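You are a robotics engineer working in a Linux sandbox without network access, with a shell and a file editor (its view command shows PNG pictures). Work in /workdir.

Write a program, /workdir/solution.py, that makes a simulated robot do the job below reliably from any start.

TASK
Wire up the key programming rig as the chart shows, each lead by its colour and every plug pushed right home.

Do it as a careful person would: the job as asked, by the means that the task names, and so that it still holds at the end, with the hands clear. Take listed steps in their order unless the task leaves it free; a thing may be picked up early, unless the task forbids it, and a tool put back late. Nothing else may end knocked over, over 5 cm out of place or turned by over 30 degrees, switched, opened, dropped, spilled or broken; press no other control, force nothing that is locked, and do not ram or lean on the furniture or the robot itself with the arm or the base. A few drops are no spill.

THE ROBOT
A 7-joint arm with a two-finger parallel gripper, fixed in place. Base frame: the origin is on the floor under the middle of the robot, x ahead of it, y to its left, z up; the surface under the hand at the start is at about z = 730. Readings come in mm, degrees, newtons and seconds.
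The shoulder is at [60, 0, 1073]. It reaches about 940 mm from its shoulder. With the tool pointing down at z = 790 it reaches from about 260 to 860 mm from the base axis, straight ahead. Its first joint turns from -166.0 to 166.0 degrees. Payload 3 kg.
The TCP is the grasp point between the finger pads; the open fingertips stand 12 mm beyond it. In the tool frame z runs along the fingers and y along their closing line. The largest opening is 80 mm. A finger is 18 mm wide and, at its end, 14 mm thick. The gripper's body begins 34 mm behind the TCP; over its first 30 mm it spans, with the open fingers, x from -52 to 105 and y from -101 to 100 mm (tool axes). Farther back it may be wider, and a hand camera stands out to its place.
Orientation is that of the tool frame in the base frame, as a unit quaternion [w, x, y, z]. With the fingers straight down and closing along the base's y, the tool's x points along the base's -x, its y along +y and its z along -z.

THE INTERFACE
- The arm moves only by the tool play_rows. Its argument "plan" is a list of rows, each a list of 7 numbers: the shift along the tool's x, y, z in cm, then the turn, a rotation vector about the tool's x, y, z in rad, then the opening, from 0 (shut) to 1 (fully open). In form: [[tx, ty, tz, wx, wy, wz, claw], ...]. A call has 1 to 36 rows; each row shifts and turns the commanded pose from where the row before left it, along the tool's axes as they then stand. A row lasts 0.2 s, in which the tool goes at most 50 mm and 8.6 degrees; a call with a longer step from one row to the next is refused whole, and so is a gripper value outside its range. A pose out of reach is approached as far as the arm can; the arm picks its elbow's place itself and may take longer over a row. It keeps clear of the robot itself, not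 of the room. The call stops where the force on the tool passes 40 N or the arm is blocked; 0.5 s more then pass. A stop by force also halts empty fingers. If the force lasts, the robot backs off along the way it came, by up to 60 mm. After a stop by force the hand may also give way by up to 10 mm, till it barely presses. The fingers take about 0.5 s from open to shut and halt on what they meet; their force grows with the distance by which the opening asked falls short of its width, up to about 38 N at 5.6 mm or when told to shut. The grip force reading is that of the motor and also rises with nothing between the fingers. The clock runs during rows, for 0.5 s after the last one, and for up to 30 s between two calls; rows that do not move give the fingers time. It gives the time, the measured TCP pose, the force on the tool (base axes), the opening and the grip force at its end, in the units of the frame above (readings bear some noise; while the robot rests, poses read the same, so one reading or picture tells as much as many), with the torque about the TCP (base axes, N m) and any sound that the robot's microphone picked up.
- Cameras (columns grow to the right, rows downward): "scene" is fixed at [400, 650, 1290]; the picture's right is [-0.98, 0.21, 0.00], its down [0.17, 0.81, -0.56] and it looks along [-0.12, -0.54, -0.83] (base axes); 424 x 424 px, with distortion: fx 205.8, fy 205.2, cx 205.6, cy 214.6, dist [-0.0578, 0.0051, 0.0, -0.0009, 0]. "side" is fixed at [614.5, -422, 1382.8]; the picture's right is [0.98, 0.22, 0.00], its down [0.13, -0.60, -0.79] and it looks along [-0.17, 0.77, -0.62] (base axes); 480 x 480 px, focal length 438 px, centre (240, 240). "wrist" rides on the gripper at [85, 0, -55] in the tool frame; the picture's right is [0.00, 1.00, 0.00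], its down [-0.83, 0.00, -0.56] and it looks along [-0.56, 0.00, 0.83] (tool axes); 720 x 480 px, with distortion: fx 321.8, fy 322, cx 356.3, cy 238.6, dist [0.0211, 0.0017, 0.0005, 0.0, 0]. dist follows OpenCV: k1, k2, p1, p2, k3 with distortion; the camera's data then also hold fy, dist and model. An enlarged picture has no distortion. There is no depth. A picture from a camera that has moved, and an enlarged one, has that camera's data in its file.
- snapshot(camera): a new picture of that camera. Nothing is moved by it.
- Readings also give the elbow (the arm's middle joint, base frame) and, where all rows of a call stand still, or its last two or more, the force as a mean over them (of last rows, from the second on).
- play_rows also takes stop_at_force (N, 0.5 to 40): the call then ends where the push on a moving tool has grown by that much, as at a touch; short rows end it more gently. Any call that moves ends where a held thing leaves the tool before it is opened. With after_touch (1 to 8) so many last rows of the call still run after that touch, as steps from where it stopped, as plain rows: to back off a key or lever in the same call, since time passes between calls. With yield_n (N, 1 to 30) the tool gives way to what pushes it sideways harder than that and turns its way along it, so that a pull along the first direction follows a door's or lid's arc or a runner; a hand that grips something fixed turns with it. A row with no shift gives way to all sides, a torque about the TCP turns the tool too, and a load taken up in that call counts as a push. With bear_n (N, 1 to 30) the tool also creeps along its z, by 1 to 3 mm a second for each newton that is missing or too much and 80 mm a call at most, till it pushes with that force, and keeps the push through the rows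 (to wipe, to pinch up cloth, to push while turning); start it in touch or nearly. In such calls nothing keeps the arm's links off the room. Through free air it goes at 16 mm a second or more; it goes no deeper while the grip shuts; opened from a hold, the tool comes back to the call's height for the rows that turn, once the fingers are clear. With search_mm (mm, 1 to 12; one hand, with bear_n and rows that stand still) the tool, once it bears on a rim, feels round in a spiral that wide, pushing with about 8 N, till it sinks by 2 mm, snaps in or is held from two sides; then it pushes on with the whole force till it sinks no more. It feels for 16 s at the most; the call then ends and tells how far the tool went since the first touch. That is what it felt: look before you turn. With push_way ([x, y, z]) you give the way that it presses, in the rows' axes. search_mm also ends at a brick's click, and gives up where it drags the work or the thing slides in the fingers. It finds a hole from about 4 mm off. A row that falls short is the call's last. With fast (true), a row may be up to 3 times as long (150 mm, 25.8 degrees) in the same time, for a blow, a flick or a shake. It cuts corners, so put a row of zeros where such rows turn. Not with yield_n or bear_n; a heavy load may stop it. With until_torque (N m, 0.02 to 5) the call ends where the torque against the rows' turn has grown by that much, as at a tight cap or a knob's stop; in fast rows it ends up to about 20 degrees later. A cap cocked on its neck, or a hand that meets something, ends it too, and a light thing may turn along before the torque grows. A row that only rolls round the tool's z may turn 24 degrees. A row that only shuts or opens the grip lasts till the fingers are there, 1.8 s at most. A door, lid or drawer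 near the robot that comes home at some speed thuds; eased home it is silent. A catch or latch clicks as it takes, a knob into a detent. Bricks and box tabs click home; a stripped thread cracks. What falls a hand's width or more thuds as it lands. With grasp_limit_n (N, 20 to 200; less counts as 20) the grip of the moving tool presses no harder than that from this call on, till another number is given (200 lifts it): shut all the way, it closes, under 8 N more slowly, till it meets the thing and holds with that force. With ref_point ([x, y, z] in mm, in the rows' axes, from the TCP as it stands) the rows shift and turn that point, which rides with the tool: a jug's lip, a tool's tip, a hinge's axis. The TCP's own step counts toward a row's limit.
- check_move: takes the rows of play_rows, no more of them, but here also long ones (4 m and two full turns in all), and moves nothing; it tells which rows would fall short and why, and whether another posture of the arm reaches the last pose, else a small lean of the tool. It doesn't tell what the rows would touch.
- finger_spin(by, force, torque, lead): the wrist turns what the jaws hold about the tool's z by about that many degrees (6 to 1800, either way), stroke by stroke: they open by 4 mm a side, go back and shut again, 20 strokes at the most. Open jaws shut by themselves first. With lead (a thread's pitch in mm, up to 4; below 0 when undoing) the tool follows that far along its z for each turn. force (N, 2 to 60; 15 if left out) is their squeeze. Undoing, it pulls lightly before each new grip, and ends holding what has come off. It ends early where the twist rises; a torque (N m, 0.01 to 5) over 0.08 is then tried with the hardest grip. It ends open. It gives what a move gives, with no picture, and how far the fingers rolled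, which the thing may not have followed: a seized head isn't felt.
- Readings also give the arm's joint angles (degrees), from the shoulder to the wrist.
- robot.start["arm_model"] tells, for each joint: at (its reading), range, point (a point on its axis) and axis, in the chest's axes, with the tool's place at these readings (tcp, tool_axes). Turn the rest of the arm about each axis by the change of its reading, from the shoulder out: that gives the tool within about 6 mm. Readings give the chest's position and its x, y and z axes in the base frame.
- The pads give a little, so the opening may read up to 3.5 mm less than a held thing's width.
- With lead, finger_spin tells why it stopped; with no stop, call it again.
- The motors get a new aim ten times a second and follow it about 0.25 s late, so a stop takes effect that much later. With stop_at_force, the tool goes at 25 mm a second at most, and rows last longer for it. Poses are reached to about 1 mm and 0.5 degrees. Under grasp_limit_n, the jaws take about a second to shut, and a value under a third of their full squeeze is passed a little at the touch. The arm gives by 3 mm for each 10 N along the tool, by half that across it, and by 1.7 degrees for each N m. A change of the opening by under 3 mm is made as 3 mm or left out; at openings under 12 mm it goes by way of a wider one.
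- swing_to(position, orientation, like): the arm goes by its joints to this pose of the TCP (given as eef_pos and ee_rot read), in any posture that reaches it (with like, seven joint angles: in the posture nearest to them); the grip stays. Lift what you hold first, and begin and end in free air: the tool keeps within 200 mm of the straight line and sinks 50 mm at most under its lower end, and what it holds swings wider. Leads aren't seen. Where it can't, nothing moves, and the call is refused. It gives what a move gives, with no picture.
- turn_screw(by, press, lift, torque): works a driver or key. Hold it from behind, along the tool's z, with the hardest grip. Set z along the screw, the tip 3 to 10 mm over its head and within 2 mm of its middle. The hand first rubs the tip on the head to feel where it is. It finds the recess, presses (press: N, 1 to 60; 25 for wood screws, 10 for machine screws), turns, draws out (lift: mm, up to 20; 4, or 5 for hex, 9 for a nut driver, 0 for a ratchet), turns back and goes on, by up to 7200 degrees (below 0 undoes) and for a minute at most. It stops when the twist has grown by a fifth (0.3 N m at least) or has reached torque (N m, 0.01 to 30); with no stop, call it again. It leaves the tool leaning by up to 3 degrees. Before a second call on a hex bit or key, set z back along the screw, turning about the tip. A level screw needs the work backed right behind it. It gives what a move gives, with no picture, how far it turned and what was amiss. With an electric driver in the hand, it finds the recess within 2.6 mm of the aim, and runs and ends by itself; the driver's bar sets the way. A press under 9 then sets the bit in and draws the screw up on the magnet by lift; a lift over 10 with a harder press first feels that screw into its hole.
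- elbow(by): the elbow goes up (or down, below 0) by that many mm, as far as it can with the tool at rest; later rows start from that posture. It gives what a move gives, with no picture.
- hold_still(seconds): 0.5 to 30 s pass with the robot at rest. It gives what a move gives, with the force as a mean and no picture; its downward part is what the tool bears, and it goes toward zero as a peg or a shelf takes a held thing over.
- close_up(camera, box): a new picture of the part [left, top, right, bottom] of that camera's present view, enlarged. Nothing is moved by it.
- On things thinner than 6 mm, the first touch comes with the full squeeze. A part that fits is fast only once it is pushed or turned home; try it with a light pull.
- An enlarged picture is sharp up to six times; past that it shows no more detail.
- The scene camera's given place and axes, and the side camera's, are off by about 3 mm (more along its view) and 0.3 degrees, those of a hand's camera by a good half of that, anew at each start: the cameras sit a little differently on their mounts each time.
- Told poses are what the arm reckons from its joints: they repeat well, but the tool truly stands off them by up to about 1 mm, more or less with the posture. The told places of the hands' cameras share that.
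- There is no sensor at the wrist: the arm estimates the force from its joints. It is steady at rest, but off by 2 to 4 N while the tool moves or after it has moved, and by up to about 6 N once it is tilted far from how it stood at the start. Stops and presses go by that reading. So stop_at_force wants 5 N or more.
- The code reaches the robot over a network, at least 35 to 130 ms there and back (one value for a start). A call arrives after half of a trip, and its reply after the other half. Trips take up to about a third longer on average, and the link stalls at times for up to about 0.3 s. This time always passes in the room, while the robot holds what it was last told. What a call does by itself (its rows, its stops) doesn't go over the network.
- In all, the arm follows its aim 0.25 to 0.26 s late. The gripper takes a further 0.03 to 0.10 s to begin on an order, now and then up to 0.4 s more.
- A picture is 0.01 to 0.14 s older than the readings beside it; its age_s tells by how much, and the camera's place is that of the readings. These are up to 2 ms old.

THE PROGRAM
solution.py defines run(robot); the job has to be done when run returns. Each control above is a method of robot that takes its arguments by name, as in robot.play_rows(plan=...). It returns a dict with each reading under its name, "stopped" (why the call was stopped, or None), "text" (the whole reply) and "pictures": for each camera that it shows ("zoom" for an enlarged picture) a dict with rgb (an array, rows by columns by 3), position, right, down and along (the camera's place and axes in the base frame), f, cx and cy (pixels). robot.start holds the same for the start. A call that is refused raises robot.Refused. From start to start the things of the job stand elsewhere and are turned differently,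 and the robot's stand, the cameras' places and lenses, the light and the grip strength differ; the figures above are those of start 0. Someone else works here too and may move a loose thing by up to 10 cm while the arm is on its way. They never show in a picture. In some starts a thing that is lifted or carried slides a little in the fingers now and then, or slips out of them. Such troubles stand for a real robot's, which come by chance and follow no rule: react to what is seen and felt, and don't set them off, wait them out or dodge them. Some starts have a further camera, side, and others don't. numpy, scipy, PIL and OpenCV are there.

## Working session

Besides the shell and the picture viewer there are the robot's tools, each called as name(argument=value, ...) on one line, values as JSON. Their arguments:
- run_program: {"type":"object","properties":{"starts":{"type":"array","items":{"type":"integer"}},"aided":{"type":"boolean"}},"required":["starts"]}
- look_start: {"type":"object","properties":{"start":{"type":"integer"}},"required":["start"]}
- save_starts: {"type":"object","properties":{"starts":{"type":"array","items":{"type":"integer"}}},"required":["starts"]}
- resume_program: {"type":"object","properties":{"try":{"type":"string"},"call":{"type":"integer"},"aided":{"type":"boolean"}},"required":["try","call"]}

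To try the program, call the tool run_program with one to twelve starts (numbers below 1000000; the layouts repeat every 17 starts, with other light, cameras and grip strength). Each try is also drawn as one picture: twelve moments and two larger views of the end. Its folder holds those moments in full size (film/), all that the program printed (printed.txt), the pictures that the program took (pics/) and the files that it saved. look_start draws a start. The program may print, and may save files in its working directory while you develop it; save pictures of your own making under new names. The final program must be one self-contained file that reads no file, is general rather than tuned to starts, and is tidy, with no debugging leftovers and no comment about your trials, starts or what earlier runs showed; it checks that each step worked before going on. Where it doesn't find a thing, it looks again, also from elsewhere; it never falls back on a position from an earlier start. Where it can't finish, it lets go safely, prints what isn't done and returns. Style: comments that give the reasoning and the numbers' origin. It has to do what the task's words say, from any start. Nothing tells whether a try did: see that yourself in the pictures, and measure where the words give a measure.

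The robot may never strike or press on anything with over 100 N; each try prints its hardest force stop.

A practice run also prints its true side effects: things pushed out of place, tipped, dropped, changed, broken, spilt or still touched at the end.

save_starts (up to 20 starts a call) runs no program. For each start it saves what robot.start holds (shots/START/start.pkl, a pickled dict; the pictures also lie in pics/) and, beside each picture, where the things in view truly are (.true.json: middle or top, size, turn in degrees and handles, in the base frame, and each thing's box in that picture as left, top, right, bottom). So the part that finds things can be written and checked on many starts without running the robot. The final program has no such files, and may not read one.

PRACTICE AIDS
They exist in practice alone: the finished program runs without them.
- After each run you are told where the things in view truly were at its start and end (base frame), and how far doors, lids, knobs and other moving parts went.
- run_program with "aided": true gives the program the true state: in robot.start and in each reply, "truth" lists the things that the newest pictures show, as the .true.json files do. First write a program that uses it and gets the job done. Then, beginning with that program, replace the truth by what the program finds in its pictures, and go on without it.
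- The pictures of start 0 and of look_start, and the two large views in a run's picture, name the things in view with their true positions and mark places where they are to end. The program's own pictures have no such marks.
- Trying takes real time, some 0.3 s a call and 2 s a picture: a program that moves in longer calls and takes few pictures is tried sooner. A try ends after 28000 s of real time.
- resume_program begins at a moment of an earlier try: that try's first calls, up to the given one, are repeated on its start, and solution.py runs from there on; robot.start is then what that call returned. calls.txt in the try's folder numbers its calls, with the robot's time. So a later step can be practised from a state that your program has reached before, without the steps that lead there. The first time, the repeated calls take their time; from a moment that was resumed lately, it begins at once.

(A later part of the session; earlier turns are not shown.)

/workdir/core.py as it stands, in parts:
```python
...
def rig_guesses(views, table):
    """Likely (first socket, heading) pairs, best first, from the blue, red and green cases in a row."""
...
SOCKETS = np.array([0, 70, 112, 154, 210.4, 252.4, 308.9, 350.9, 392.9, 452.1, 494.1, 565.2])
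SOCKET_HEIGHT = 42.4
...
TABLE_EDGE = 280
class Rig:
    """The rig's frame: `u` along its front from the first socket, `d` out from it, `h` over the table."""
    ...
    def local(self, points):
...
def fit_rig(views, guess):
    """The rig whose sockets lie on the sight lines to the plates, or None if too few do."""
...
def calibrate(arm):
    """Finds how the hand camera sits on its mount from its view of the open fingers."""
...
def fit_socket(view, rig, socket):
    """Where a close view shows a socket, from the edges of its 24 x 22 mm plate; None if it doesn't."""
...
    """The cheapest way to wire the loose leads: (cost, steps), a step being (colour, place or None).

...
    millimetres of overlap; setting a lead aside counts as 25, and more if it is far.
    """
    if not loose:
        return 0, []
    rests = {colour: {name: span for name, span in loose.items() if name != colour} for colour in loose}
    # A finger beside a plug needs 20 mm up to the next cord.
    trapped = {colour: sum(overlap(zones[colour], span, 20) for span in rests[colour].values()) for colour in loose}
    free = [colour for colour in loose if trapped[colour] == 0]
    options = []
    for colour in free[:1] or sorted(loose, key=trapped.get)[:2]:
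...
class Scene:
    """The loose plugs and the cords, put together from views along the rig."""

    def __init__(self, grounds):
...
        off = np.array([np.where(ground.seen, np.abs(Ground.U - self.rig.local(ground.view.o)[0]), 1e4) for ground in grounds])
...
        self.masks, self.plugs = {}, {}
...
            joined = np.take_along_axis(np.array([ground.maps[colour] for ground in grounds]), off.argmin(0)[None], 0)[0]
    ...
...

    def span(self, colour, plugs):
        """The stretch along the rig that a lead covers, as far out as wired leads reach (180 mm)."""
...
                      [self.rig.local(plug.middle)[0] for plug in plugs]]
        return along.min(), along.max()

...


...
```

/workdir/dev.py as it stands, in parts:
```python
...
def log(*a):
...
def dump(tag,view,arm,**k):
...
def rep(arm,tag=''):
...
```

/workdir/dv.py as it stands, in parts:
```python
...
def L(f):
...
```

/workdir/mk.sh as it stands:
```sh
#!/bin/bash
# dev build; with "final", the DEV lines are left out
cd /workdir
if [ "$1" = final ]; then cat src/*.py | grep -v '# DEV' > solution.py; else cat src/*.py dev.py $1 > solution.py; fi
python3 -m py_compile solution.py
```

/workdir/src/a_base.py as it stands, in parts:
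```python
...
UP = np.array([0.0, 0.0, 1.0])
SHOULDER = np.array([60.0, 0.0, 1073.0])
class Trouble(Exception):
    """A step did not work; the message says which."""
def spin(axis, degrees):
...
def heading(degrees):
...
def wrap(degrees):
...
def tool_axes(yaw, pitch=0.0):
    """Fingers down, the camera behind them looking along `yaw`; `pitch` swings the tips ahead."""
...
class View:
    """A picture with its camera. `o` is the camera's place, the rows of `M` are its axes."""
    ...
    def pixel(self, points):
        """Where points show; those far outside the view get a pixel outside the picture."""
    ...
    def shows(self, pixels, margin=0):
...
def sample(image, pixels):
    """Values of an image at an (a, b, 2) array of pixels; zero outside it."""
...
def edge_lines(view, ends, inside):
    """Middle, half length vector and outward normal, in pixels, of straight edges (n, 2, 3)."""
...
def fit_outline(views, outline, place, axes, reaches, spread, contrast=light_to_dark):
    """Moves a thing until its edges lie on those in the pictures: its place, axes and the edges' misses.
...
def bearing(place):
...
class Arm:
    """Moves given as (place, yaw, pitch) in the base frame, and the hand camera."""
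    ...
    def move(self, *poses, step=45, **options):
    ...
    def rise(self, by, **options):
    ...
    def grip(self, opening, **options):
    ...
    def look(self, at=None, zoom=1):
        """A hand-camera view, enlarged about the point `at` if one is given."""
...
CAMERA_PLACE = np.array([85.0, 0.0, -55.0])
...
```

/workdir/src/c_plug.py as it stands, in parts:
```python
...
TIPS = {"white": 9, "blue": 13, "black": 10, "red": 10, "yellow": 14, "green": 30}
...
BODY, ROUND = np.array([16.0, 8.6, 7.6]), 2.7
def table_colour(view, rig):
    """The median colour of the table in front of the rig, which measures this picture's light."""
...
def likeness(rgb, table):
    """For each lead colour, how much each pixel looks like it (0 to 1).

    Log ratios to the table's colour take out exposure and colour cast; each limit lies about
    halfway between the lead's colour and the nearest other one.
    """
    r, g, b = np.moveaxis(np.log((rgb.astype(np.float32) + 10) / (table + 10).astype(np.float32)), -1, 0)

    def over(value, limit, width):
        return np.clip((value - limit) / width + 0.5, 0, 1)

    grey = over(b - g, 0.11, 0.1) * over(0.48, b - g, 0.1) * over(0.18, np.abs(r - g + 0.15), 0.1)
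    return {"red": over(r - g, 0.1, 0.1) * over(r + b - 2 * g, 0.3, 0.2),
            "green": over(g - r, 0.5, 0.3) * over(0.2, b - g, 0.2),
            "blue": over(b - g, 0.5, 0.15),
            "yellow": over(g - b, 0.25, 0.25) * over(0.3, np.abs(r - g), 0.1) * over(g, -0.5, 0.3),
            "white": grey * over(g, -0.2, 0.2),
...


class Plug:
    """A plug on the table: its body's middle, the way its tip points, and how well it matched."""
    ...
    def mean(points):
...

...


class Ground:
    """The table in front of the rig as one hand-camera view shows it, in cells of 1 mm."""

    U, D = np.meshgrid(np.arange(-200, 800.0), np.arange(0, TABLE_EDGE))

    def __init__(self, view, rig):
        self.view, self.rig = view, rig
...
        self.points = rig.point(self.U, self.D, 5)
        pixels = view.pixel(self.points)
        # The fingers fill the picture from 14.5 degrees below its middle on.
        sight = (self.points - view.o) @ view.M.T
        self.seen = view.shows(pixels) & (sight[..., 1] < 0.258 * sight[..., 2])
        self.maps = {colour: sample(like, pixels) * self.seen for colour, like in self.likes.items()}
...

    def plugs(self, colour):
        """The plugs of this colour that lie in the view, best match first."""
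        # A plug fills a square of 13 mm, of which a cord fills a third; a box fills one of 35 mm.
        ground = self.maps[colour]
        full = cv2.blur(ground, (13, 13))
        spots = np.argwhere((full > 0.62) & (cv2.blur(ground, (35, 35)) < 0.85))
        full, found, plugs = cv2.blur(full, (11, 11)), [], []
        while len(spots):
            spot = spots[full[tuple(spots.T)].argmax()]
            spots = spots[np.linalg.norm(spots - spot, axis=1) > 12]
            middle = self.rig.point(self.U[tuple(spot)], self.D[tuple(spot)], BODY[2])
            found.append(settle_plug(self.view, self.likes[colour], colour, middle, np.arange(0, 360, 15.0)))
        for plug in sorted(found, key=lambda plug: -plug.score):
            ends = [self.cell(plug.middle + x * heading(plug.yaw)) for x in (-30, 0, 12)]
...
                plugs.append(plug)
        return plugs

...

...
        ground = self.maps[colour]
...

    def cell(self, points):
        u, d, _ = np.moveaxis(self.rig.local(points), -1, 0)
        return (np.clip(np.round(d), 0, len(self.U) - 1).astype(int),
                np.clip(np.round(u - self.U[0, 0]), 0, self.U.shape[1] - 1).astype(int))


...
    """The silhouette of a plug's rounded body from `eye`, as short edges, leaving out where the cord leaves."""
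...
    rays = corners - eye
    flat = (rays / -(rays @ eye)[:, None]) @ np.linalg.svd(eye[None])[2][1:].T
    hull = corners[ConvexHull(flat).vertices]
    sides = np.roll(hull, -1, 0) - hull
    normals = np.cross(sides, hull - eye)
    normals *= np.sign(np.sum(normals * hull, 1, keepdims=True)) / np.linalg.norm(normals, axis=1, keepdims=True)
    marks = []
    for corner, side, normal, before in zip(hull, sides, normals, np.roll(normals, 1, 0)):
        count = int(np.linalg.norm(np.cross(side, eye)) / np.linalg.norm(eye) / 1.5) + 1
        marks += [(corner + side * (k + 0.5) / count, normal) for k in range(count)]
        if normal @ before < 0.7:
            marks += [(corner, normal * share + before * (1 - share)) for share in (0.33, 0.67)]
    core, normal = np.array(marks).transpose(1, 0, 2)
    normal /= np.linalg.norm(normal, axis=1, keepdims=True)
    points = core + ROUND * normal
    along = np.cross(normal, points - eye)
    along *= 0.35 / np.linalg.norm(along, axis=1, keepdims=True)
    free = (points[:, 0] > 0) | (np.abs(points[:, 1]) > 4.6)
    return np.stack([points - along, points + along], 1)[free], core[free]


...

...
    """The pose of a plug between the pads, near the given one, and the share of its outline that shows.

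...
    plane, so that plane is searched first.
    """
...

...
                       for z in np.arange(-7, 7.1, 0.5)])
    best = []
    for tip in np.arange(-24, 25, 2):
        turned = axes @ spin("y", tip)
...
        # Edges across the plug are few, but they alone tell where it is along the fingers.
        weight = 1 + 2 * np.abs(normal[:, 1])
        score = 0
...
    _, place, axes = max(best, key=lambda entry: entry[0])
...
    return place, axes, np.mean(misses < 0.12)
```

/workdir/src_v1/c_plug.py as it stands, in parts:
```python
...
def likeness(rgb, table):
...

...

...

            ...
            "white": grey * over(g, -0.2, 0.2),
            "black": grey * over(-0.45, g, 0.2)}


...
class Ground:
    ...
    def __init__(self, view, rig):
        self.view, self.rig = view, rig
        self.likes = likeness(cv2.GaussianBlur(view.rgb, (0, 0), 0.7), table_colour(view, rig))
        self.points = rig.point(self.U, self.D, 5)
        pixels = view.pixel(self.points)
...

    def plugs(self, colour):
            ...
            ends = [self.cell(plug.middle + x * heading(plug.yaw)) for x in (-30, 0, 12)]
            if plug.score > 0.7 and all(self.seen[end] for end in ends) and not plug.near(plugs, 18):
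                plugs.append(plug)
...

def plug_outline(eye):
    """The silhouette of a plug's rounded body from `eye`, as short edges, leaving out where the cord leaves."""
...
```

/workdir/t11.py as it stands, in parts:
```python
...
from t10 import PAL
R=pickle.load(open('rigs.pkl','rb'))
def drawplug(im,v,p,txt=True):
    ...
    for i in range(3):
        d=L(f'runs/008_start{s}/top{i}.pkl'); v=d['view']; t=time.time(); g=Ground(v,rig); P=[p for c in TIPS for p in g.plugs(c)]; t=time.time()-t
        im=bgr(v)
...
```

View /workdir/v/a.png

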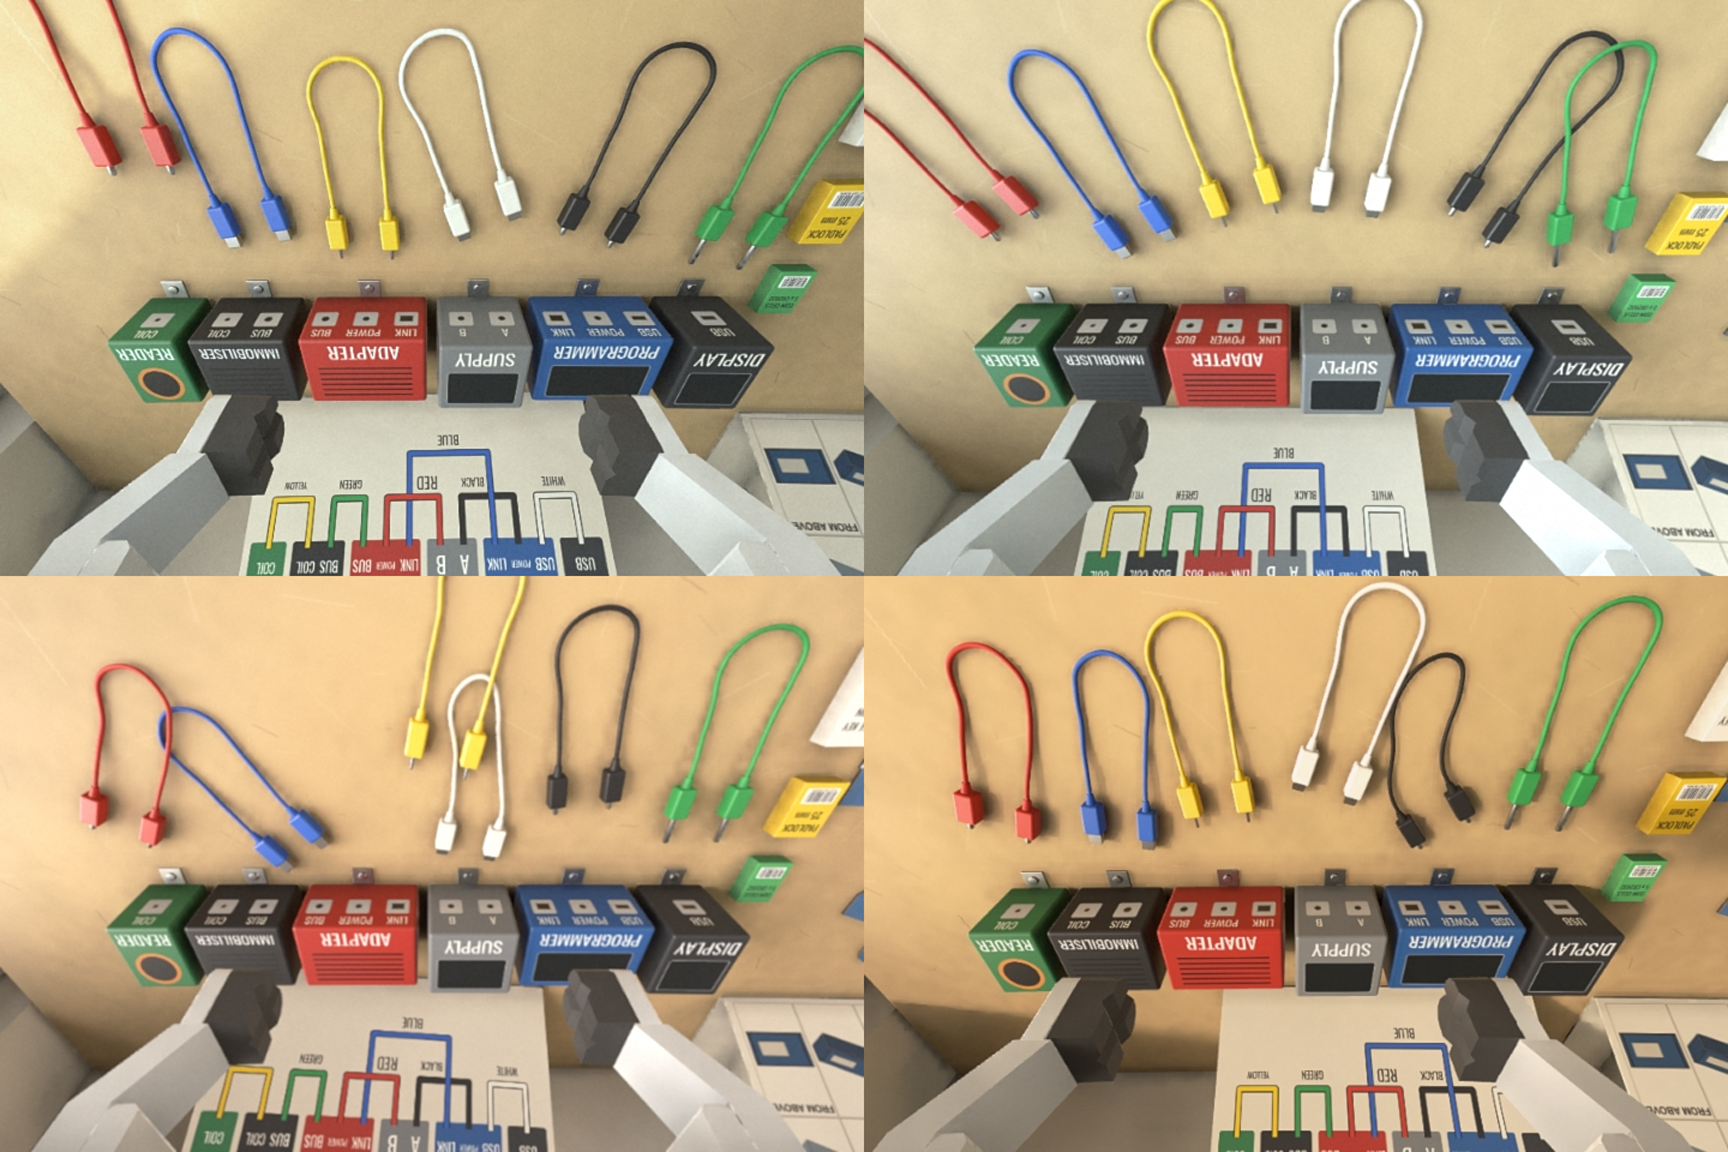

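```bash
cd /workdir && cp -r src src_v1 && python3 - <<'E'
import re
p='src/c_plug.py'; s=open(p).read()
s=s.replace('''            "black": grey * over(-0.45, g, 0.2)}''','''            "black": grey * over(-0.45, g, 0.2),
            "metal": grey}''')
s=s.replace('''        self.likes = likeness(cv2.GaussianBlur(view.rgb, (0, 0), 0.7), table_colour(view, rig))
''','''        self.table = table_colour(view, rig)
        self.likes = likeness(cv2.GaussianBlur(view.rgb, (0, 0), 0.7), self.table)
''')
s=s.replace('''        self.maps = {colour: sample(like, pixels) * self.seen for colour, like in self.likes.items()}
''','''        self.maps = {colour: sample(like, pixels) * self.seen for colour, like in self.likes.items()}
        self.busy = np.max(list(self.maps.values()), 0)
''')
s=s.replace('''            if plug.score > 0.7 and all(self.seen[end] for end in ends) and not plug.near(plugs, 18):''','''            if plug.score > 0.5 and all(self.seen[end] for end in ends) and not plug.near(plugs, 15):''')
s=s.replace('''    def cell(self, points):''','''    def room(self, plug=None):
        """How far each cell is from the nearest solid thing other than `plug`; below 0 inside one."""
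        busy = self.busy > 0.5
        if plug is not None:
            x, y, _ = np.moveaxis((self.points - plug.middle) @ spin("z", plug.yaw), -1, 0)
            busy &= (np.abs(y) > BODY[1] + 3) | (np.abs(x) > 30)
        solid = thick(busy).astype(np.uint8)
        return cv2.distanceTransform(1 - solid, cv2.DIST_L2, 3) - cv2.distanceTransform(solid, cv2.DIST_L2, 3)

    def cords(self, colour):
        """Points on the cords of this colour, 5 mm apart at most, and the way the cord runs at each."""
        ground = self.maps[colour]
        du, dd = (ndimage.gaussian_filter(ground, 1.2, order=order) for order in ((0, 1), (1, 0)))
        # Doubling the slope's angle makes the two edges of a cord agree.
        across = ndimage.gaussian_filter((du - 1j * dd) ** 2, 4)
        plain = np.abs(across) > 0.7 * ndimage.gaussian_filter(du ** 2 + dd ** 2, 4)
        ridge = ndimage.gaussian_filter(ground, 1.5)
        on = plain & (ridge > 0.55) & (ridge == ndimage.maximum_filter(ridge, 3)) & ~thick(ground > 0.5)
        return self.points[on], self.rig.yaw + np.degrees(np.angle(across[on])) / 2

    def cell(self, points):''')
s=s.replace('''class Ground:''','''def thick(mask):
    """The parts of a map that are 9 mm wide or more: plugs and boxes, but not the 4 mm cords."""
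    disc = cv2.getStructuringElement(cv2.MORPH_ELLIPSE, (9, 9))
    return cv2.morphologyEx(mask.astype(np.uint8), cv2.MORPH_OPEN, disc) > 0


class Ground:''')
i=s.index('def plug_outline(eye):')
s=s[:i]+'''def plug_outline(eye, body=BODY):
    """The silhouette of a plug's rounded body from `eye`, as short edges, leaving out where the cord leaves."""
    corners = (body - ROUND) * np.array([[x, y, z] for x in (-1, 1) for y in (-1, 1) for z in (-1, 1)])
'''+s[s.index('    rays = corners - eye'):s.index('def fit_held')]+'''def fit_held(views, place, axes, body):
    """The pose of a plug between the pads, near the given one, and the share of its outline that shows.

    The views and the pose are in the tool frame. The plug's edges stay put from view to view and
    those of the background do not. The pads leave the plug free only to slide and tip in their
    plane, so that plane is searched first.
    """
    def outline(eye):
        return plug_outline(eye, body)

    slopes = [[ndimage.gaussian_filter(view.rgb.astype(np.float32), (2, 2, 0), order=order)
               for order in ((0, 1, 0), (1, 0, 0))] for view in views]
    shifts = np.array([[x, y, z] for x in np.arange(-10, 10.1, 0.5) for y in (-0.3, 0, 0.3)
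                       for z in np.arange(-7, 7.1, 0.5)])
    best = []
    for tip in np.arange(-24, 25, 2):
        turned = axes @ spin("y", tip)
        ends, inside = (place + points @ turned.T for points in outline((views[0].o - place) @ turned))
        normal = edge_lines(views[0], ends, inside)[2]
        pixels = views[0].pixel(ends.mean(1) + (shifts @ axes.T)[:, None])
        # Edges across the plug are few, but they alone tell where it is along the fingers.
        weight = 1 + 2 * np.abs(normal[:, 1])
        score = 0
        for slope in slopes:
            step = np.linalg.norm(sum(sample(slope[k], pixels) * normal[:, k, None] for k in (0, 1)), axis=2)
            score = score + (step / (step + 4)) @ weight / weight.sum() / len(views)
        best.append((score.max() - abs(tip) / 1000, place + axes @ shifts[score.argmax()], turned))
    _, place, axes = max(best, key=lambda entry: entry[0])
    place, axes, misses = fit_outline(views, outline, place, axes, [0.7, 0.4, 0.3], [3, 3, 3, 0.3, 6, 0.3], any_step)
    return place, axes, np.mean(misses < 0.12)
'''
open(p,'w').write(s)
E
cat > src/d_plan.py <<'E'


# A lead that is set aside has its plugs this far to either side of its place and this far from the rig.
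ASIDE_HALF, ASIDE_OUT = 25, 95


def overlap(first, second, margin):
    return np.maximum(0, np.minimum(first[1], second[1]) - np.maximum(first[0], second[0]) + margin)


def plan(loose, zones, places, asides=2):
    """The cheapest way to wire the loose leads: (cost, steps), a step being (colour, place or None).

    `loose` gives the stretch along the rig that each loose lead lies on, `zones` the stretch
    between each lead's sockets. A wired lead hangs out over the table and would trap whatever
    lies under it, so leads in the way are first set aside at one of `places`. Costs are
    millimetres of overlap; setting a lead aside counts as 25, and more if it is far.
    """
    if not loose:
        return 0, []
    rests = {colour: {name: span for name, span in loose.items() if name != colour} for colour in loose}
    # A finger beside a plug needs 20 mm up to the next cord.
    trapped = {colour: sum(overlap(zones[colour], span, 20) for span in rests[colour].values()) for colour in loose}
    free = [colour for colour in loose if trapped[colour] == 0]
    options = []
    for colour in free[:1] or sorted(loose, key=trapped.get)[:2]:
        cost, steps = plan(rests[colour], zones, places, asides)
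        options.append((cost + trapped[colour], [(colour, None)] + steps))
    spans = np.array([places - ASIDE_HALF - BODY[1], places + ASIDE_HALF + BODY[1]])
    for colour in loose if asides and not free else []:
        taken = list(rests[colour].values()) + [zones[name] for name in zones if name not in loose]
        costs = 25 + 2 * sum(overlap(spans, span, 20) for span in taken) + np.abs(places - np.mean(loose[colour])) / 25
        # For each lead that this one is in the way of, the best place that clears it, with 10 mm to spare if there is room.
        for index in {np.argmin(costs + overlap(spans, zones[name], 20) + overlap(spans, zones[name], 30) / 5)
                      for name in rests[colour] if overlap(zones[name], loose[colour], 20) > 0}:
            if costs[index] < 120:
                cost, steps = plan({**loose, colour: spans[:, index]}, zones, places, asides - 1)
                options.append((cost + costs[index], [(colour, places[index])] + steps))
    return min(options, key=lambda option: option[0])


class Scene:
    """The loose plugs and the cords, put together from views along the rig."""

    def __init__(self, grounds):
        self.rig, self.points, self.cell = grounds[0].rig, grounds[0].points, grounds[0].cell
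        off = np.array([np.where(ground.seen, np.abs(Ground.U - self.rig.local(ground.view.o)[0]), 1e4) for ground in grounds])
        self.seen = off.min(0) < 1e4
        self.masks, self.plugs = {}, {}
        for colour in TIPS:
            joined = np.take_along_axis(np.array([ground.maps[colour] for ground in grounds]), off.argmin(0)[None], 0)[0]
            self.masks[colour] = cv2.blur(joined, (3, 3)) > 0.55
            # A plug shows best in the view that is most nearly over it.
            ranked = sorted(((plug.score - distance[self.cell(plug.middle)] / 1500, plug)
                             for ground, distance in zip(grounds, off) for plug in ground.plugs(colour)),
                            key=lambda entry: -entry[0])
            self.plugs[colour] = []
            for _, plug in ranked:
                if not plug.near(self.plugs[colour], 15):
                    self.plugs[colour].append(plug)

    def lead(self, colour, plugs=()):
        """The cells that a lead covers: those that hang together with its plugs, or else the longest thin piece."""
        mask = self.masks[colour]
        pieces = ndimage.label(cv2.dilate(mask.astype(np.uint8), np.ones((9, 9))))[0] * mask
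        thin = mask & ~ndimage.binary_dilation(thick(mask), iterations=4)
        own = [pieces[self.cell(plug.middle)] for plug in plugs] or [np.bincount(pieces[thin], minlength=1).argmax()]
        return np.isin(pieces, own) & mask

    def span(self, colour, plugs):
        """The stretch along the rig that a lead covers, as far out as wired leads reach (180 mm)."""
        along = np.r_[Ground.U[self.lead(colour, plugs) & (Ground.D < 180)],
                      [self.rig.local(plug.middle)[0] for plug in plugs]]
        return along.min(), along.max()

    def free_spot(self, colour, start, last_place):
        """A place near `start` with room for a plug of this colour and for the fingers beside it."""
        distance = np.linalg.norm((self.points - start)[..., :2], axis=-1)
        things = np.any([mask for name, mask in self.masks.items() if name != colour], 0) | ~self.seen
        things |= thick(self.masks[colour]) & (distance > 20)
        cost = 60 * cv2.blur(things.astype(np.float32), (64, 70)) + distance / 60
        cost[(Ground.D < 80) | (Ground.D > TABLE_EDGE - 70) | (Ground.U < 0) | (Ground.U > last_place)] = np.inf
        best = np.unravel_index(cost.argmin(), cost.shape)
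        return self.rig.point(Ground.U[best], Ground.D[best], BODY[2])
E
cat > src/e_job.py <<'E'


# What stands in the hand's way, as (u from, u to, d to, h to) in the rig's frame: its cases and their bolts.
FIXTURES = [(-35, 595, 0, 83)] + [(u - 12, u + 12, 24, 9) for u in (0, 112, 231, 351, 473, 565)]
# The fingertips pass 15 mm over the cases, and over any cord, with the TCP at this height.
TRAVEL = 110
# A lead is 350 mm from plug to plug: its far plug stays put within this distance, and hangs free from this height.
SLACK, HANG = 270, 410
# These leads have flat tips, which go in only with the plug lying flat.
FLAT = ("white", "blue")
WIRING = {"white": (0, 1), "black": (2, 4), "blue": (3, 6), "red": (5, 7), "green": (8, 9), "yellow": (10, 11)}


class Held:
    """A plug that the hand holds: its middle in the tool frame, and the tool's pitch that holds it level."""

    def __init__(self, colour, offset, pitch, opening):
        self.colour, self.offset, self.pitch, self.opening = colour, offset, pitch, opening
        # The pads give by 1 mm: a plug reads 16.2 mm, or 14.2 mm when it lies on its side.
        self.on_side = opening < 15.2

    def pose(self, middle, yaw):
        return middle - tool_axes(yaw, self.pitch) @ self.offset, yaw, self.pitch


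class Job:
    def __init__(self, robot):
        self.robot, self.arm = robot, Arm(robot)
        self.rig = self.scene = self.held = self.last_place = None
        self.wiring = WIRING
        self.seated = set()
        # Plugs at which a grasp failed, and how often each lead has given trouble.
        self.snags, self.troubles = [], dict.fromkeys(TIPS, 0)

    # Looking

    def travel(self, pose):
        """Goes to a pose with an empty hand, by a way that is high enough for cases and cords."""
        floor = self.rig.origin[2] + TRAVEL
        raised = [(np.r_[place[:2], floor], yaw, pitch) for place, yaw, pitch in (self.arm.pose, pose) if place[2] < floor - 1]
        return self.arm.move(*raised, pose)

    def pitch_for(self, place, yaw, least=10):
        """The least pitch with which the arm reaches `place`, or 26 degrees, at which the camera meets the table.

        The wrist is 207 mm up the tool and 88 mm nearer the shoulder, and reaches 700 mm.
        """
        for pitch in range(least, 27):
            wrist = place - 207 * tool_axes(yaw, pitch)[:, 2] - 88 * heading(bearing(place))
            if np.linalg.norm(wrist - SHOULDER) < 690:
                break
        return pitch

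    def find_rig(self):
        arm = self.arm
        table = 730
        views = [View(pic) for pic in self.robot.start["pictures"].values()]
        _, origin, yaw = rig_guesses(views, table)[0]
        self.rig = Rig(origin, yaw)
        views = []
        for u in (100, 282, 465):
            self.travel((self.rig.point(u, 120, 170), yaw, 5))
            if not views:
                calibrate(arm)
            views.append(arm.look())
        self.rig = fit_rig(views, self.rig)
        self.last_place = max(u for u in range(400, 720, 5)
                              if u == 400 or self.pitch_for(self.rig.point(u, ASIDE_OUT, 18), self.rig.yaw) <= 22)
        log("rig", self.rig.origin, self.rig.yaw, arm.mount_error, "last", self.last_place)  # DEV

    def look_down(self, point, yaw, height, zoom=1):
        """The table as seen from straight over `point`, with the TCP at `height`.

        At a pitch of -20 degrees the camera is 61 mm behind the TCP and the fingers are out of the way.
        """
        place = np.r_[point[:2], self.rig.origin[2] + height] + 61 * heading(yaw)
        pitch = self.pitch_for(place, yaw, -20)
        self.travel((place - 61 * (pitch + 20) / 30 * heading(yaw), yaw, pitch))
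        ground = Ground(self.arm.look(point, zoom) if zoom > 1 else self.arm.look(), self.rig)
        dump("near" if zoom > 1 else "over", ground.view, self.arm, rig=vars(self.rig))  # DEV
        return ground

    def survey(self, places=(60, 300, 540)):
        self.arm.claw = 0.5
        places = sorted(places, reverse=bool(self.rig.local(self.arm.aim)[0] > 300))
        self.scene = Scene([self.look_down(self.rig.point(u, 180, 0), self.rig.yaw, 250) for u in places])

    def open_sockets(self, colour):
        return [socket for socket in self.wiring[colour] if socket not in self.seated]

    def loose_plugs(self, colour):
        """The plugs of a lead that lie on the table. A seated one shows as if it lay right at the rig."""
        plugs = [plug for plug in self.scene.plugs[colour] if self.rig.local(plug.middle)[1] > 25 or all(
            abs(self.rig.local(plug.middle)[0] - SOCKETS[k]) > 45 for k in self.seated & set(self.wiring[colour]))]
        return plugs[:len(self.open_sockets(colour))]

    # Picking

    def headroom(self, place, yaw, pitch, opening):
        """The least gap between the hand and the rig with its seated plugs."""
        body = [[x, y, -34] for x in (-32, -16, 0, 16, 32) for y in range(-102, 103, 12)]
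        camera = [[x, y, -34] for x in (60, 75, 89) for y in (-20, 0, 20)]
        tips = [[x, s * (opening / 2 + y), 12] for x in (-9, 9) for y in (0, 7, 14) for s in (-1, 1)]
        u, d, h = self.rig.local(place + np.array(body + camera + tips) @ tool_axes(yaw, pitch).T).T
        boxes = FIXTURES + [(SOCKETS[k] - 9, SOCKETS[k] + 9, 46, 50) for k in self.seated]
        return min(np.max([left - u, u - right, d - out, h - top], 0).min() for left, right, out, top in boxes)

    def judge(self, ground, room, point, yaw, pitch, opening, lowest):
        """What speaks against setting the fingers down about `point`: (cost, pose, opening).

        The fingertips go to `lowest` over the table; for a plug, 2 mm higher where a cord lies under them.
        """
        feet = np.array([[x, s * (opening / 2 + y), 0] for x in range(-9, 10, 2) for y in range(0, 17, 2) for s in (-1, 1)])
        under = ground.cell(point + feet @ spin("z", yaw).T)
        cords, lean = ground.busy[under].mean(), np.radians(pitch)
        height = lowest + 2 * (cords > 0.03 and lowest > 2) + 12 * np.cos(lean) + 9 * np.sin(lean)
        pose = np.r_[point[:2], self.rig.origin[2] + height] - 8 * np.sin(lean) * heading(yaw), yaw, pitch
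        cost = 20 * cords + 5 * max(0, 2.5 - room[under].min()) + 5 * max(0, 4 - self.headroom(*pose, opening))
        # The last joint turns the hand up to 160 degrees from the way the arm points.
        return cost + 3 * max(0, abs(wrap(yaw - bearing(point))) - 145), pose, opening

    def best_grasp(self, ground, plug, pitch):
        """The best grasp of a plug. The pads turn and centre it, so the hand need not be quite in line."""
        room, options = ground.room(plug), []
        for twist, slide, (play, aside) in product((0, -10, 10, -20, 20, -30, 30), (0, -3, 3, -6),
                                                   ((10, 0), (6, 0), (7, -2), (7, 2))):
            opening = 2 * BODY[1] / np.cos(np.radians(twist)) + 18 * np.tan(np.radians(abs(twist))) + play
            point = plug.middle + spin("z", plug.yaw) @ [slide - 1.5, aside, 0]
            cost, *grasp = self.judge(ground, room, point, plug.yaw + twist, pitch, opening, 3.5)
            options.append((cost + abs(twist) / 10 + abs(slide) / 3 + (play < 10) + abs(aside) / 2, *grasp))
        return min(options, key=lambda option: option[0])

    def take(self, pose, opening):
        """Sets the open fingers down gently and shuts them. False if they are stopped on the way."""
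        arm = self.arm
        place, yaw, pitch = pose
        arm.claw = round(opening / 80, 2)
        clear = self.headroom(place + 45 * UP, yaw, pitch, opening) > 8
        arm.move(*[(place + h * UP, yaw, pitch) for h in (95, 90, 45)[:2 + clear]], step=30)
        if np.linalg.norm((arm.place - place)[:2]) > 3:
            rep(arm, "short")  # DEV
            return False
        if not arm.move(pose, step=5, stop_at_force=10):
            rep(arm, "blocked")  # DEV
            if np.linalg.norm(arm.place - place) > 3:
                return False
            arm.rise(0.7)
        rep(arm, "down")  # DEV
        arm.grip(0)
        return True

    def pick(self, plug, pitch):
        """Takes a plug from the table by its sides, after a close look at how it lies now."""
        arm, colour = self.arm, plug.colour
        arm.claw = 0.5
        yaw = bearing(plug.middle) + np.clip(wrap(plug.yaw - bearing(plug.middle)), -130, 130)
        ground = self.look_down(plug.middle, yaw, TRAVEL, 2)
        near = plug.near(ground.plugs(colour), 20)
        if not near:
            raise Trouble(f"the {colour} plug is no longer where it was")
        plug = near[0]
        cost, pose, opening = self.best_grasp(ground, plug, max(pitch, self.pitch_for(plug.middle + 10 * UP, plug.yaw)))
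        log("pick", colour, self.rig.local(plug.middle), wrap(plug.yaw - self.rig.yaw), plug.score, "cost", cost, "twist", pose[1] - plug.yaw, "open", opening, "pitch", pose[2])  # DEV
        if cost > 14 or plug.near(self.snags, 6):
            self.tug(colour, plug)
            raise Trouble(f"the {colour} plug had to be pulled into the open")
        # A cord that is caught beside the plug adds 3 mm to the opening.
        if not (self.take(pose, opening) and 13 < arm.state["opening"] < 17.8):
            self.snags.append(plug)
            rep(arm, "snag")  # DEV
            raise Trouble(f"the fingers did not get hold of the {colour} plug")
        offset = (plug.middle - arm.place) @ arm.axes * [1, 0, 1]
        view = arm.look(arm.place + arm.axes @ offset, 4)
        dump("h0", view, arm, held=dict(offset=offset, pitch=pose[2], colour=colour), table=ground.table, rig=vars(self.rig))  # DEV
        self.held = Held(colour, offset, pose[2], arm.state["opening"])
        if self.held.on_side and colour in FLAT:
            raise Trouble(f"the {colour} plug lies on its side")

    def tug(self, colour, plug):
        """Pulls a lead by its cord, to bring a plug that is hemmed in, or not in sight (None), into the open."""
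        arm, rig = self.arm, self.rig
        if plug is None:
            cord = self.scene.points[self.scene.lead(colour) & (Ground.D > 60)]
            if len(cord) < 50:
                raise Trouble(f"the {colour} lead is not in sight")
            target = cord[np.linalg.norm(cord - cord.mean(0), axis=1).argmin()]
        else:
            target = plug.middle - 32 * heading(plug.yaw)
        ground = self.look_down(target, rig.yaw, TRAVEL + 30, 1.5)
        room, options = ground.room(), []
        for point, way in zip(*ground.cords(colour)):
            yaw = bearing(point) + wrap(2 * (way - bearing(point))) / 2
            cost, *grasp = self.judge(ground, room, point, yaw, self.pitch_for(point + 10 * UP, yaw, 4), 18, 0.5)
            cost += np.linalg.norm((point - target)[:2]) / 12 + 6 * len(Plug(colour, point, yaw, 0).near(self.snags, 10))
            options.append((cost, point, *grasp))
        cost, point, pose, opening = min(options, key=lambda option: option[0], default=(np.inf, None, None, None))
        if cost > 25:
            raise Trouble(f"there is no room for the fingers at the {colour} lead")
        log("tug", colour, rig.local(point), wrap(pose[1] - rig.yaw), "cost", cost, "from target", np.linalg.norm((point - target)[:2]))  # DEV
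        if not (self.take(pose, opening) and 1.5 < arm.state["opening"] < 11):
            self.snags.append(Plug(colour, point, pose[1], 0))
            rep(arm, "snag")  # DEV
            raise Trouble(f"the fingers did not get hold of the {colour} cord")
        rep(arm, "cord")  # DEV
        # The cord is stiff enough for the plug to follow the hand, also as it turns toward the rig.
        start = point if plug is None else plug.middle
        self.held = Held(colour, (start - arm.place) @ arm.axes, pose[2], arm.state["opening"])
        turn = 0 if plug is None else np.clip(wrap(rig.yaw - plug.yaw), -55, 55)
        self.lay_down(self.scene.free_spot(colour, start, self.last_place), pose[1] + turn)

    # Carrying

    def holds(self):
        return abs(self.arm.state["opening"] - self.held.opening) < 2.5 and self.arm.state["opening"] > 1

    def haul(self, *poses, step=30, **options):
        reached = self.arm.move(*poses, step=step, **options)
        if not self.holds():
            rep(self.arm, "slip")  # DEV
            raise Trouble(f"the {self.held.colour} lead slipped out of the fingers")
        if not reached:
            rep(self.arm, "haul")  # DEV
            raise Trouble(f"the way with the {self.held.colour} lead is blocked")

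    def carry(self, goal, other=None, landing=None):
        """Brings the held plug's middle to 85 mm over the table at `goal`, pointing at the rig.

        If the lead's other plug, at `other`, is too far from there it would be dragged through
        the other leads. Then the whole lead is lifted and that plug let down at `landing`.
        """
        rig, held = self.rig, self.held
        place, yaw, pitch = self.arm.pose
        u, d, _ = rig.local(place)
        goal_u, goal_d, _ = rig.local(goal)
        end = held.pose(rig.point(goal_u, goal_d, 85), rig.yaw)
        if other is None or np.linalg.norm((other - goal)[:2]) < SLACK:
            self.haul((place + 25 * UP, yaw, pitch), (rig.point(u, max(d, 70), 95), yaw, pitch), end)
            return
        over = rig.local(other)
        # A lead that is caught on another must not be torn: the lift ends at a pull of 12 N.
        self.haul((place + 25 * UP, yaw, pitch), (rig.point((u + over[0]) / 2, max(d, 90), 200), yaw, pitch),
                  (rig.point(over[0], max(over[1], 90), HANG), rig.yaw, 10), stop_at_force=12)
        truth(self, "hung")  # DEV
        self.haul((rig.point(landing, 70, HANG), rig.yaw, 10), step=25)
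        self.robot.hold_still(seconds=2)
        truth(self, "over")  # DEV
        self.haul((rig.point(landing, 70, 320), rig.yaw, 10), (rig.point((landing + goal_u) / 2, 150, 200), rig.yaw, 10),
                  end, step=15)

    def let_go(self):
        """Opens just enough to pass a neighbouring plug, and lifts the hand off."""
        self.held = None
        self.arm.grip(max(18, self.arm.state["opening"] + 10))
        self.arm.rise(max(0, TRAVEL - self.rig.local(self.arm.aim)[2]), step=20)

    def lay_down(self, spot, yaw):
        """Lays the held plug on the table at `spot`, with the hand turned to `yaw`."""
        place, old_yaw, pitch = self.arm.pose
        goal = self.held.pose(spot + 1.5 * UP, yaw)
        if np.linalg.norm((goal[0] - place)[:2]) > 5:
            # On the way the hand's body, 34 mm up the fingers, passes over the cases and the wired cords.
            height = self.rig.origin[2] + 65
            self.haul((np.r_[place[:2], max(place[2], height)], old_yaw, pitch), (np.r_[goal[0][:2], height], *goal[1:]), step=15)
        self.arm.move((goal[0] + 15 * UP, *goal[1:]), step=15)
        self.arm.move(goal, step=4, stop_at_force=8)
        self.let_go()

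    def get_clear(self):
        """Ends a step that went wrong: lays down what is still held, where there is room, and lifts the hand."""
        try:
            if self.held and self.holds():
                self.lay_down(self.scene.free_spot(self.held.colour, self.arm.place, self.last_place), self.rig.yaw)
        except (Trouble, self.robot.Refused) as trouble:
            print(trouble)
        self.let_go()

    # Plugging in

    def measure_hold(self, stations):
        """Looks how the plug sits in the fingers, since it may have slid, with its middle at each station."""
        arm, held, views = self.arm, self.held, []
        for station in stations:
            self.haul(held.pose(station, self.rig.yaw), step=15)
            view = arm.look(arm.place + arm.axes @ held.offset, 4)
            dump("hand", view, arm, held=dict(vars(held)), rig=vars(self.rig))  # DEV
            view.o, view.M = CAMERA_PLACE + arm.mount_error, view.M @ arm.axes
            views.append(view)
        body = BODY[[0, 2, 1]] if held.on_side else BODY
        offset, axes, share = fit_held(views, held.offset, tool_axes(0, held.pitch).T, body)
        pitch = np.degrees(np.arctan2(axes[2, 0], -axes[0, 0]))
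        log("held", held.offset, held.pitch, "->", offset, pitch, "share", share)  # DEV
        if share < 0.4:
            raise Trouble(f"the {held.colour} plug does not sit properly in the fingers")
        held.offset, held.pitch = offset, pitch

    def push(self, hole, aside):
        """One try at the socket, aimed `aside` (along, up) from its middle. True if the plug snapped home."""
        arm, rig, held = self.arm, self.rig, self.held
        length = TIPS[held.colour]
        aim = hole + aside[0] * rig.along + aside[1] * UP

        def pose(depth):
            return held.pose(aim + (depth - length - BODY[0]) * rig.into, rig.yaw)

        def depth():
            return (arm.place - pose(0)[0]) @ rig.into

        self.haul(pose(-14), step=12)
        # The joints' friction leaves the hand up to 1.5 mm off its aim; take that out on the way in.
        error = np.zeros(3)
        for gap in (-8, -3):
            self.haul((pose(gap)[0] - error, rig.yaw, held.pitch), step=3)
            miss = arm.place - pose(gap)[0]
            error += 0.7 * (miss - (miss @ rig.into) * rig.into)
        aim = aim - error
        rest = arm.force
        # The arm gives 1 mm for each 2.7 N. Each push aims as far beyond the plug as its force needs.
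        ahead, snapped = 6.0, False
        for _ in range(12):
            moved = arm.move(pose(ahead), step=2)
            snapped = snapped or "snap" in arm.heard
            force = (rest - arm.force) @ rig.into
            log("  push", ahead, "depth", depth(), "F", force, "side", rig.local(arm.force - rest + rig.origin)[[0, 2]], "at", rig.local(arm.place - pose(0)[0] - error + rig.origin)[[0, 2]], arm.heard, arm.state["stopped"])  # DEV
            if not (moved and self.holds()) or force > (24 if snapped else 32) or (force > 12 and depth() < 2.5):
                break
            ahead = max(ahead + 1.5, min(depth() + 12, length + 11)) if force > 12 or depth() > 2.5 else ahead + 2
        if snapped:
            arm.move(pose(depth() + 0.5), step=4)
        else:
            self.haul(pose(-14), step=4)
        return snapped

    def plug_in(self, socket):
        arm, rig = self.arm, self.rig
        for tries in (((0, 0),), ((0, 0), (0, 1.5), (0, -1.5), (1.5, 0), (-1.5, 0))):
            self.measure_hold([rig.point(SOCKETS[socket], 72, h) for h in (85, SOCKET_HEIGHT)])
            hole = rig.point(SOCKETS[socket], 0, SOCKET_HEIGHT)
            home = self.held.pose(hole - 14.5 * rig.into, rig.yaw)
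            if self.headroom(*home, 17) < 2 or self.held.pitch > 32:
                raise Trouble(f"the {self.held.colour} plug sits too far askew in the fingers")
            view = arm.look(hole, 5)
            dump("socket", view, arm, socket=socket, rig=vars(rig))  # DEV
            seen = fit_socket(view, rig, socket)
            log("socket", socket, None if seen is None else rig.local(seen) - rig.local(hole))  # DEV
            hole = (hole if seen is None else seen) - 0.4 * UP
            if any(self.push(hole, aside) for aside in tries):
                self.seated.add(socket)
                self.let_go()
                return
        raise Trouble(f"the {self.held.colour} plug does not go into socket {socket + 1}")

    # The leads

    def bring(self, plug, socket, place, other=None, landing=None):
        """Puts a plug into `socket`, or with none lays it down at `place` along the rig."""
        rig = self.rig
        goal = rig.point(place, ASIDE_OUT, BODY[2]) if socket is None else rig.point(place, 15, SOCKET_HEIGHT)
        self.pick(plug, self.pitch_for(goal + 10 * UP, rig.yaw))
        self.carry(goal if socket is None else goal - 57 * rig.into, other, landing)
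        if socket is None:
            self.lay_down(goal, rig.yaw)
        else:
            self.plug_in(socket)

    def move_lead(self, colour, place):
        """Wires a loose lead, or sets it aside at `place`."""
        rig = self.rig
        plugs = self.loose_plugs(colour)
        # Left and right as seen along the plugs, so that the cord does not come to cross itself.
        way = sum(heading(plug.yaw) for plug in plugs) + 0.5 * rig.into
        plugs.sort(key=lambda plug: np.cross(plug.middle, way)[2])
        sockets = self.wiring[colour] if place is None else (None, None)
        goals = SOCKETS[list(sockets)] if place is None else np.array([place - ASIDE_HALF, place + ASIDE_HALF])
        # The plug on the side that the lead moves to goes first; the other one trails behind it.
        first = int(np.mean(goals) > np.mean([rig.local(plug.middle)[0] for plug in plugs]))
        second = 1 - first
        self.bring(plugs[first], sockets[first], goals[first], plugs[second].middle, goals[second] + 35)
        self.survey([np.clip(goals[first] + (80 if second else -80), 60, 540)])
        laid = rig.point(goals[first], ASIDE_OUT, BODY[2])
        rest = [plug for plug in self.loose_plugs(colour) if place is None or np.linalg.norm(plug.middle - laid) > 15]
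        if rest:
            self.bring(max(rest, key=lambda plug: np.linalg.norm(plug.middle - laid)), sockets[second], goals[second])

    def next_step(self, colours):
        """What to do next, from a fresh look at the table: (colour, place to set it aside or None)."""
        self.survey()
        plugs = {colour: self.loose_plugs(colour) for colour in colours}
        # A lead that is half wired or has a plug missing comes first, unless it keeps giving trouble.
        odd = [colour for colour in colours if len(plugs[colour]) < 2]
        loose = {colour: self.scene.span(colour, plugs[colour]) for colour in colours if colour not in odd}
        if odd and (not loose or min(self.troubles[colour] for colour in odd) < 4):
            return min(odd, key=self.troubles.get), None
        zones = {colour: SOCKETS[list(pair)] for colour, pair in self.wiring.items()}
        cost, steps = plan(loose, zones, np.arange(10.0, self.last_place - ASIDE_HALF, 5))
        log("plan", loose, cost, steps)  # DEV
        return steps[0]

    def do_step(self, colour, place):
        plugs, sockets = self.loose_plugs(colour), self.open_sockets(colour)
        if len(plugs) < len(sockets):
            self.survey((0, 180, 400, 580))
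            if len(self.loose_plugs(colour)) < len(sockets):
                self.tug(colour, None)
                raise Trouble(f"a {colour} plug was not in sight")
        elif len(sockets) == 1:
            self.bring(plugs[0], sockets[0], SOCKETS[sockets[0]])
        else:
            self.move_lead(colour, place)

    def work(self):
        if self.rig is None:  # DEV
            self.find_rig()
        for _ in range(40):
            colours = [colour for colour in self.wiring if self.open_sockets(colour) and self.troubles[colour] < 8]
            if not colours:
                break
            colour, place = self.next_step(colours)
            save(self)  # DEV
            try:
                self.do_step(colour, place)
            except (Trouble, self.robot.Refused) as trouble:
                print(trouble)
                log("TROUBLE", trouble)  # DEV
                self.troubles[colour] += 1
                self.get_clear()
        self.survey()  # DEV
        inspect_dump(self)  # DEV
        log("END", sorted(self.seated), self.troubles)  # DEV


def run(robot):
    Job(robot).work()
E
sed -i '1i from itertools import product\n' src/a_base.py
cat >> dev.py <<'E'
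def truth(job,tag):
    s=job.robot.snapshot(camera='scene'); dump('scene',View(s['pictures']['scene']),job.arm)
    for t in s.get('truth',[]):
        if t['name']==job.held.colour+' plug': log('  truth',tag,job.rig.local(np.array(t['centre'])),t.get('tilt'),t.get('foot_top_z'),'hand',job.rig.local(job.arm.place))
def save(job):
    log('   state t',job.arm.state['time'],'seated',sorted(job.seated))
def inspect_dump(job):
    for u in (35,160,280,400,530):
        job.arm.claw=1.0
        job.travel((job.rig.point(u,30,150),job.rig.yaw,job.pitch_for(job.rig.point(u,30,150),job.rig.yaw,-5)))
        dump('end',job.arm.look(job.rig.point(u,25,42),2),job.arm,rig=vars(job.rig))
E
./mk.sh && cat > t14.py <<'E'
from dv import *
import time
R=pickle.load(open('rigs.pkl','rb'))
zones={c:SOCKETS[list(p)] for c,p in WIRING.items()}
for s in range(12):
    rig=Rig(np.r_[R[s][0][:2],730],R[s][1]); t=time.time()
    sc=Scene([Ground(L(f'runs/008_start{s}/top{i}.pkl')['view'],rig) for i in range(3)]); t1=time.time()-t
    loose={c:sc.span(c,sc.plugs[c][:2]) for c in WIRING}
    last=max(u for u in range(400,720,5) if u==400 or Job.pitch_for(None,rig.point(u,ASIDE_OUT,18),rig.yaw)<=22)
    t=time.time(); cost,steps=plan(loose,zones,np.arange(10.,last-ASIDE_HALF,5))
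    print(s,[len(sc.plugs[c]) for c in WIRING],last,Job.pitch_for(None,rig.point(565,15,52),rig.yaw),{c[:3]:(int(a),int(b)) for c,(a,b) in sorted(loose.items(),key=lambda x:x[1])}); print('   ',round(cost),' '.join(c+('' if p is None else f'>{p:.0f}') for c,p in steps),round(time.time()-t,1),round(t1,1))
E
python3 t14.py
```

```text
0 [7, 2, 2, 2, 2, 8] 715 10 {'gre': (-60, 18), 'bla': (65, 159), 'whi': (195, 293), 'yel': (315, 387), 'blu': (423, 498), 'red': (507, 577)}
    82 white>635 black blue yellow>415 red yellow green white 0.3 1.8
1 [5, 2, 2, 4, 2, 9] 715 10 {'gre': (-20, 61), 'bla': (93, 162), 'whi': (198, 270), 'yel': (246, 378), 'blu': (325, 436), 'red': (494, 576)}
    56 red>630 yellow blue>330 green white black blue red 0.1 1.5
2 [8, 2, 2, 2, 2, 6] 715 10 {'yel': (-118, 371), 'gre': (-59, 21), 'bla': (80, 168), 'whi': (195, 270), 'blu': (378, 470), 'red': (497, 568)}
    68 red>630 yellow blue>330 green white black blue red 0.2 1.6
3 [7, 2, 2, 3, 2, 7] 640 23 {'gre': (-36, 52), 'bla': (54, 138), 'whi': (194, 269), 'yel': (296, 376), 'blu': (405, 503), 'red': (527, 628)}
    117 red>610 yellow white>350 black blue green white red 0.5 1.7
4 [8, 2, 2, 3, 3, 8] 715 10 {'gre': (-26, 48), 'bla': (58, 165), 'whi': (186, 270), 'yel': (279, 381), 'blu': (336, 448), 'red': (456, 559)}
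    89 red>630 yellow blue>330 green white black blue red 0.2 1.3
5 [7, 2, 2, 3, 2, 8] 695 12 {'gre': (-60, 41), 'bla': (79, 185), 'whi': (210, 283), 'yel': (302, 373), 'blu': (413, 488), 'red': (478, 554)}
    77 yellow>610 blue>340 green white black blue red yellow 0.2 1.7
6 [8, 2, 2, 3, 2, 7] 635 21 {'gre': (-49, 43), 'bla': (69, 173), 'whi': (157, 263), 'yel': (284, 360), 'blu': (395, 466), 'red': (490, 588)}
    91 red>605 yellow blue>330 green white black blue red 0.3 1.7
7 [6, 2, 1, 3, 2, 8] 715 10 {'gre': (-31, 36), 'bla': (92, 161), 'whi': (196, 270), 'yel': (224, 296), 'blu': (386, 521), 'red': (503, 621)}
    72 yellow>675 blue>330 green white black blue red yellow 0.2 1.6
8 [6, 2, 2, 2, 2, 6] 715 10 {'gre': (-43, 33), 'bla': (102, 199), 'whi': (215, 288), 'yel': (299, 383), 'blu': (393, 489), 'red': (504, 604)}
    71 yellow>660 blue>340 green white black blue red yellow 0.2 1.6
9 [9, 2, 3, 2, 3, 5] 715 10 {'gre': (-3, 68), 'bla': (103, 174), 'whi': (197, 279), 'yel': (317, 389), 'blu': (404, 485), 'red': (504, 605)}
    67 yellow>660 blue>335 green white black blue red yellow 0.2 1.8
10 [6, 2, 2, 2, 2, 5] 715 10 {'gre': (-32, 65), 'bla': (89, 159), 'whi': (212, 285), 'yel': (302, 379), 'blu': (404, 477), 'red': (513, 611)}
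    61 red>630 yellow blue>340 green white black blue red 0.3 1.9
11 [8, 2, 2, 3, 2, 8] 715 10 {'gre': (-2, 89), 'bla': (92, 181), 'whi': (213, 285), 'yel': (302, 387), 'blu': (338, 409), 'red': (542, 613)}
    54 red>630 yellow blue>340 green white black blue red 0.2 2.0
```

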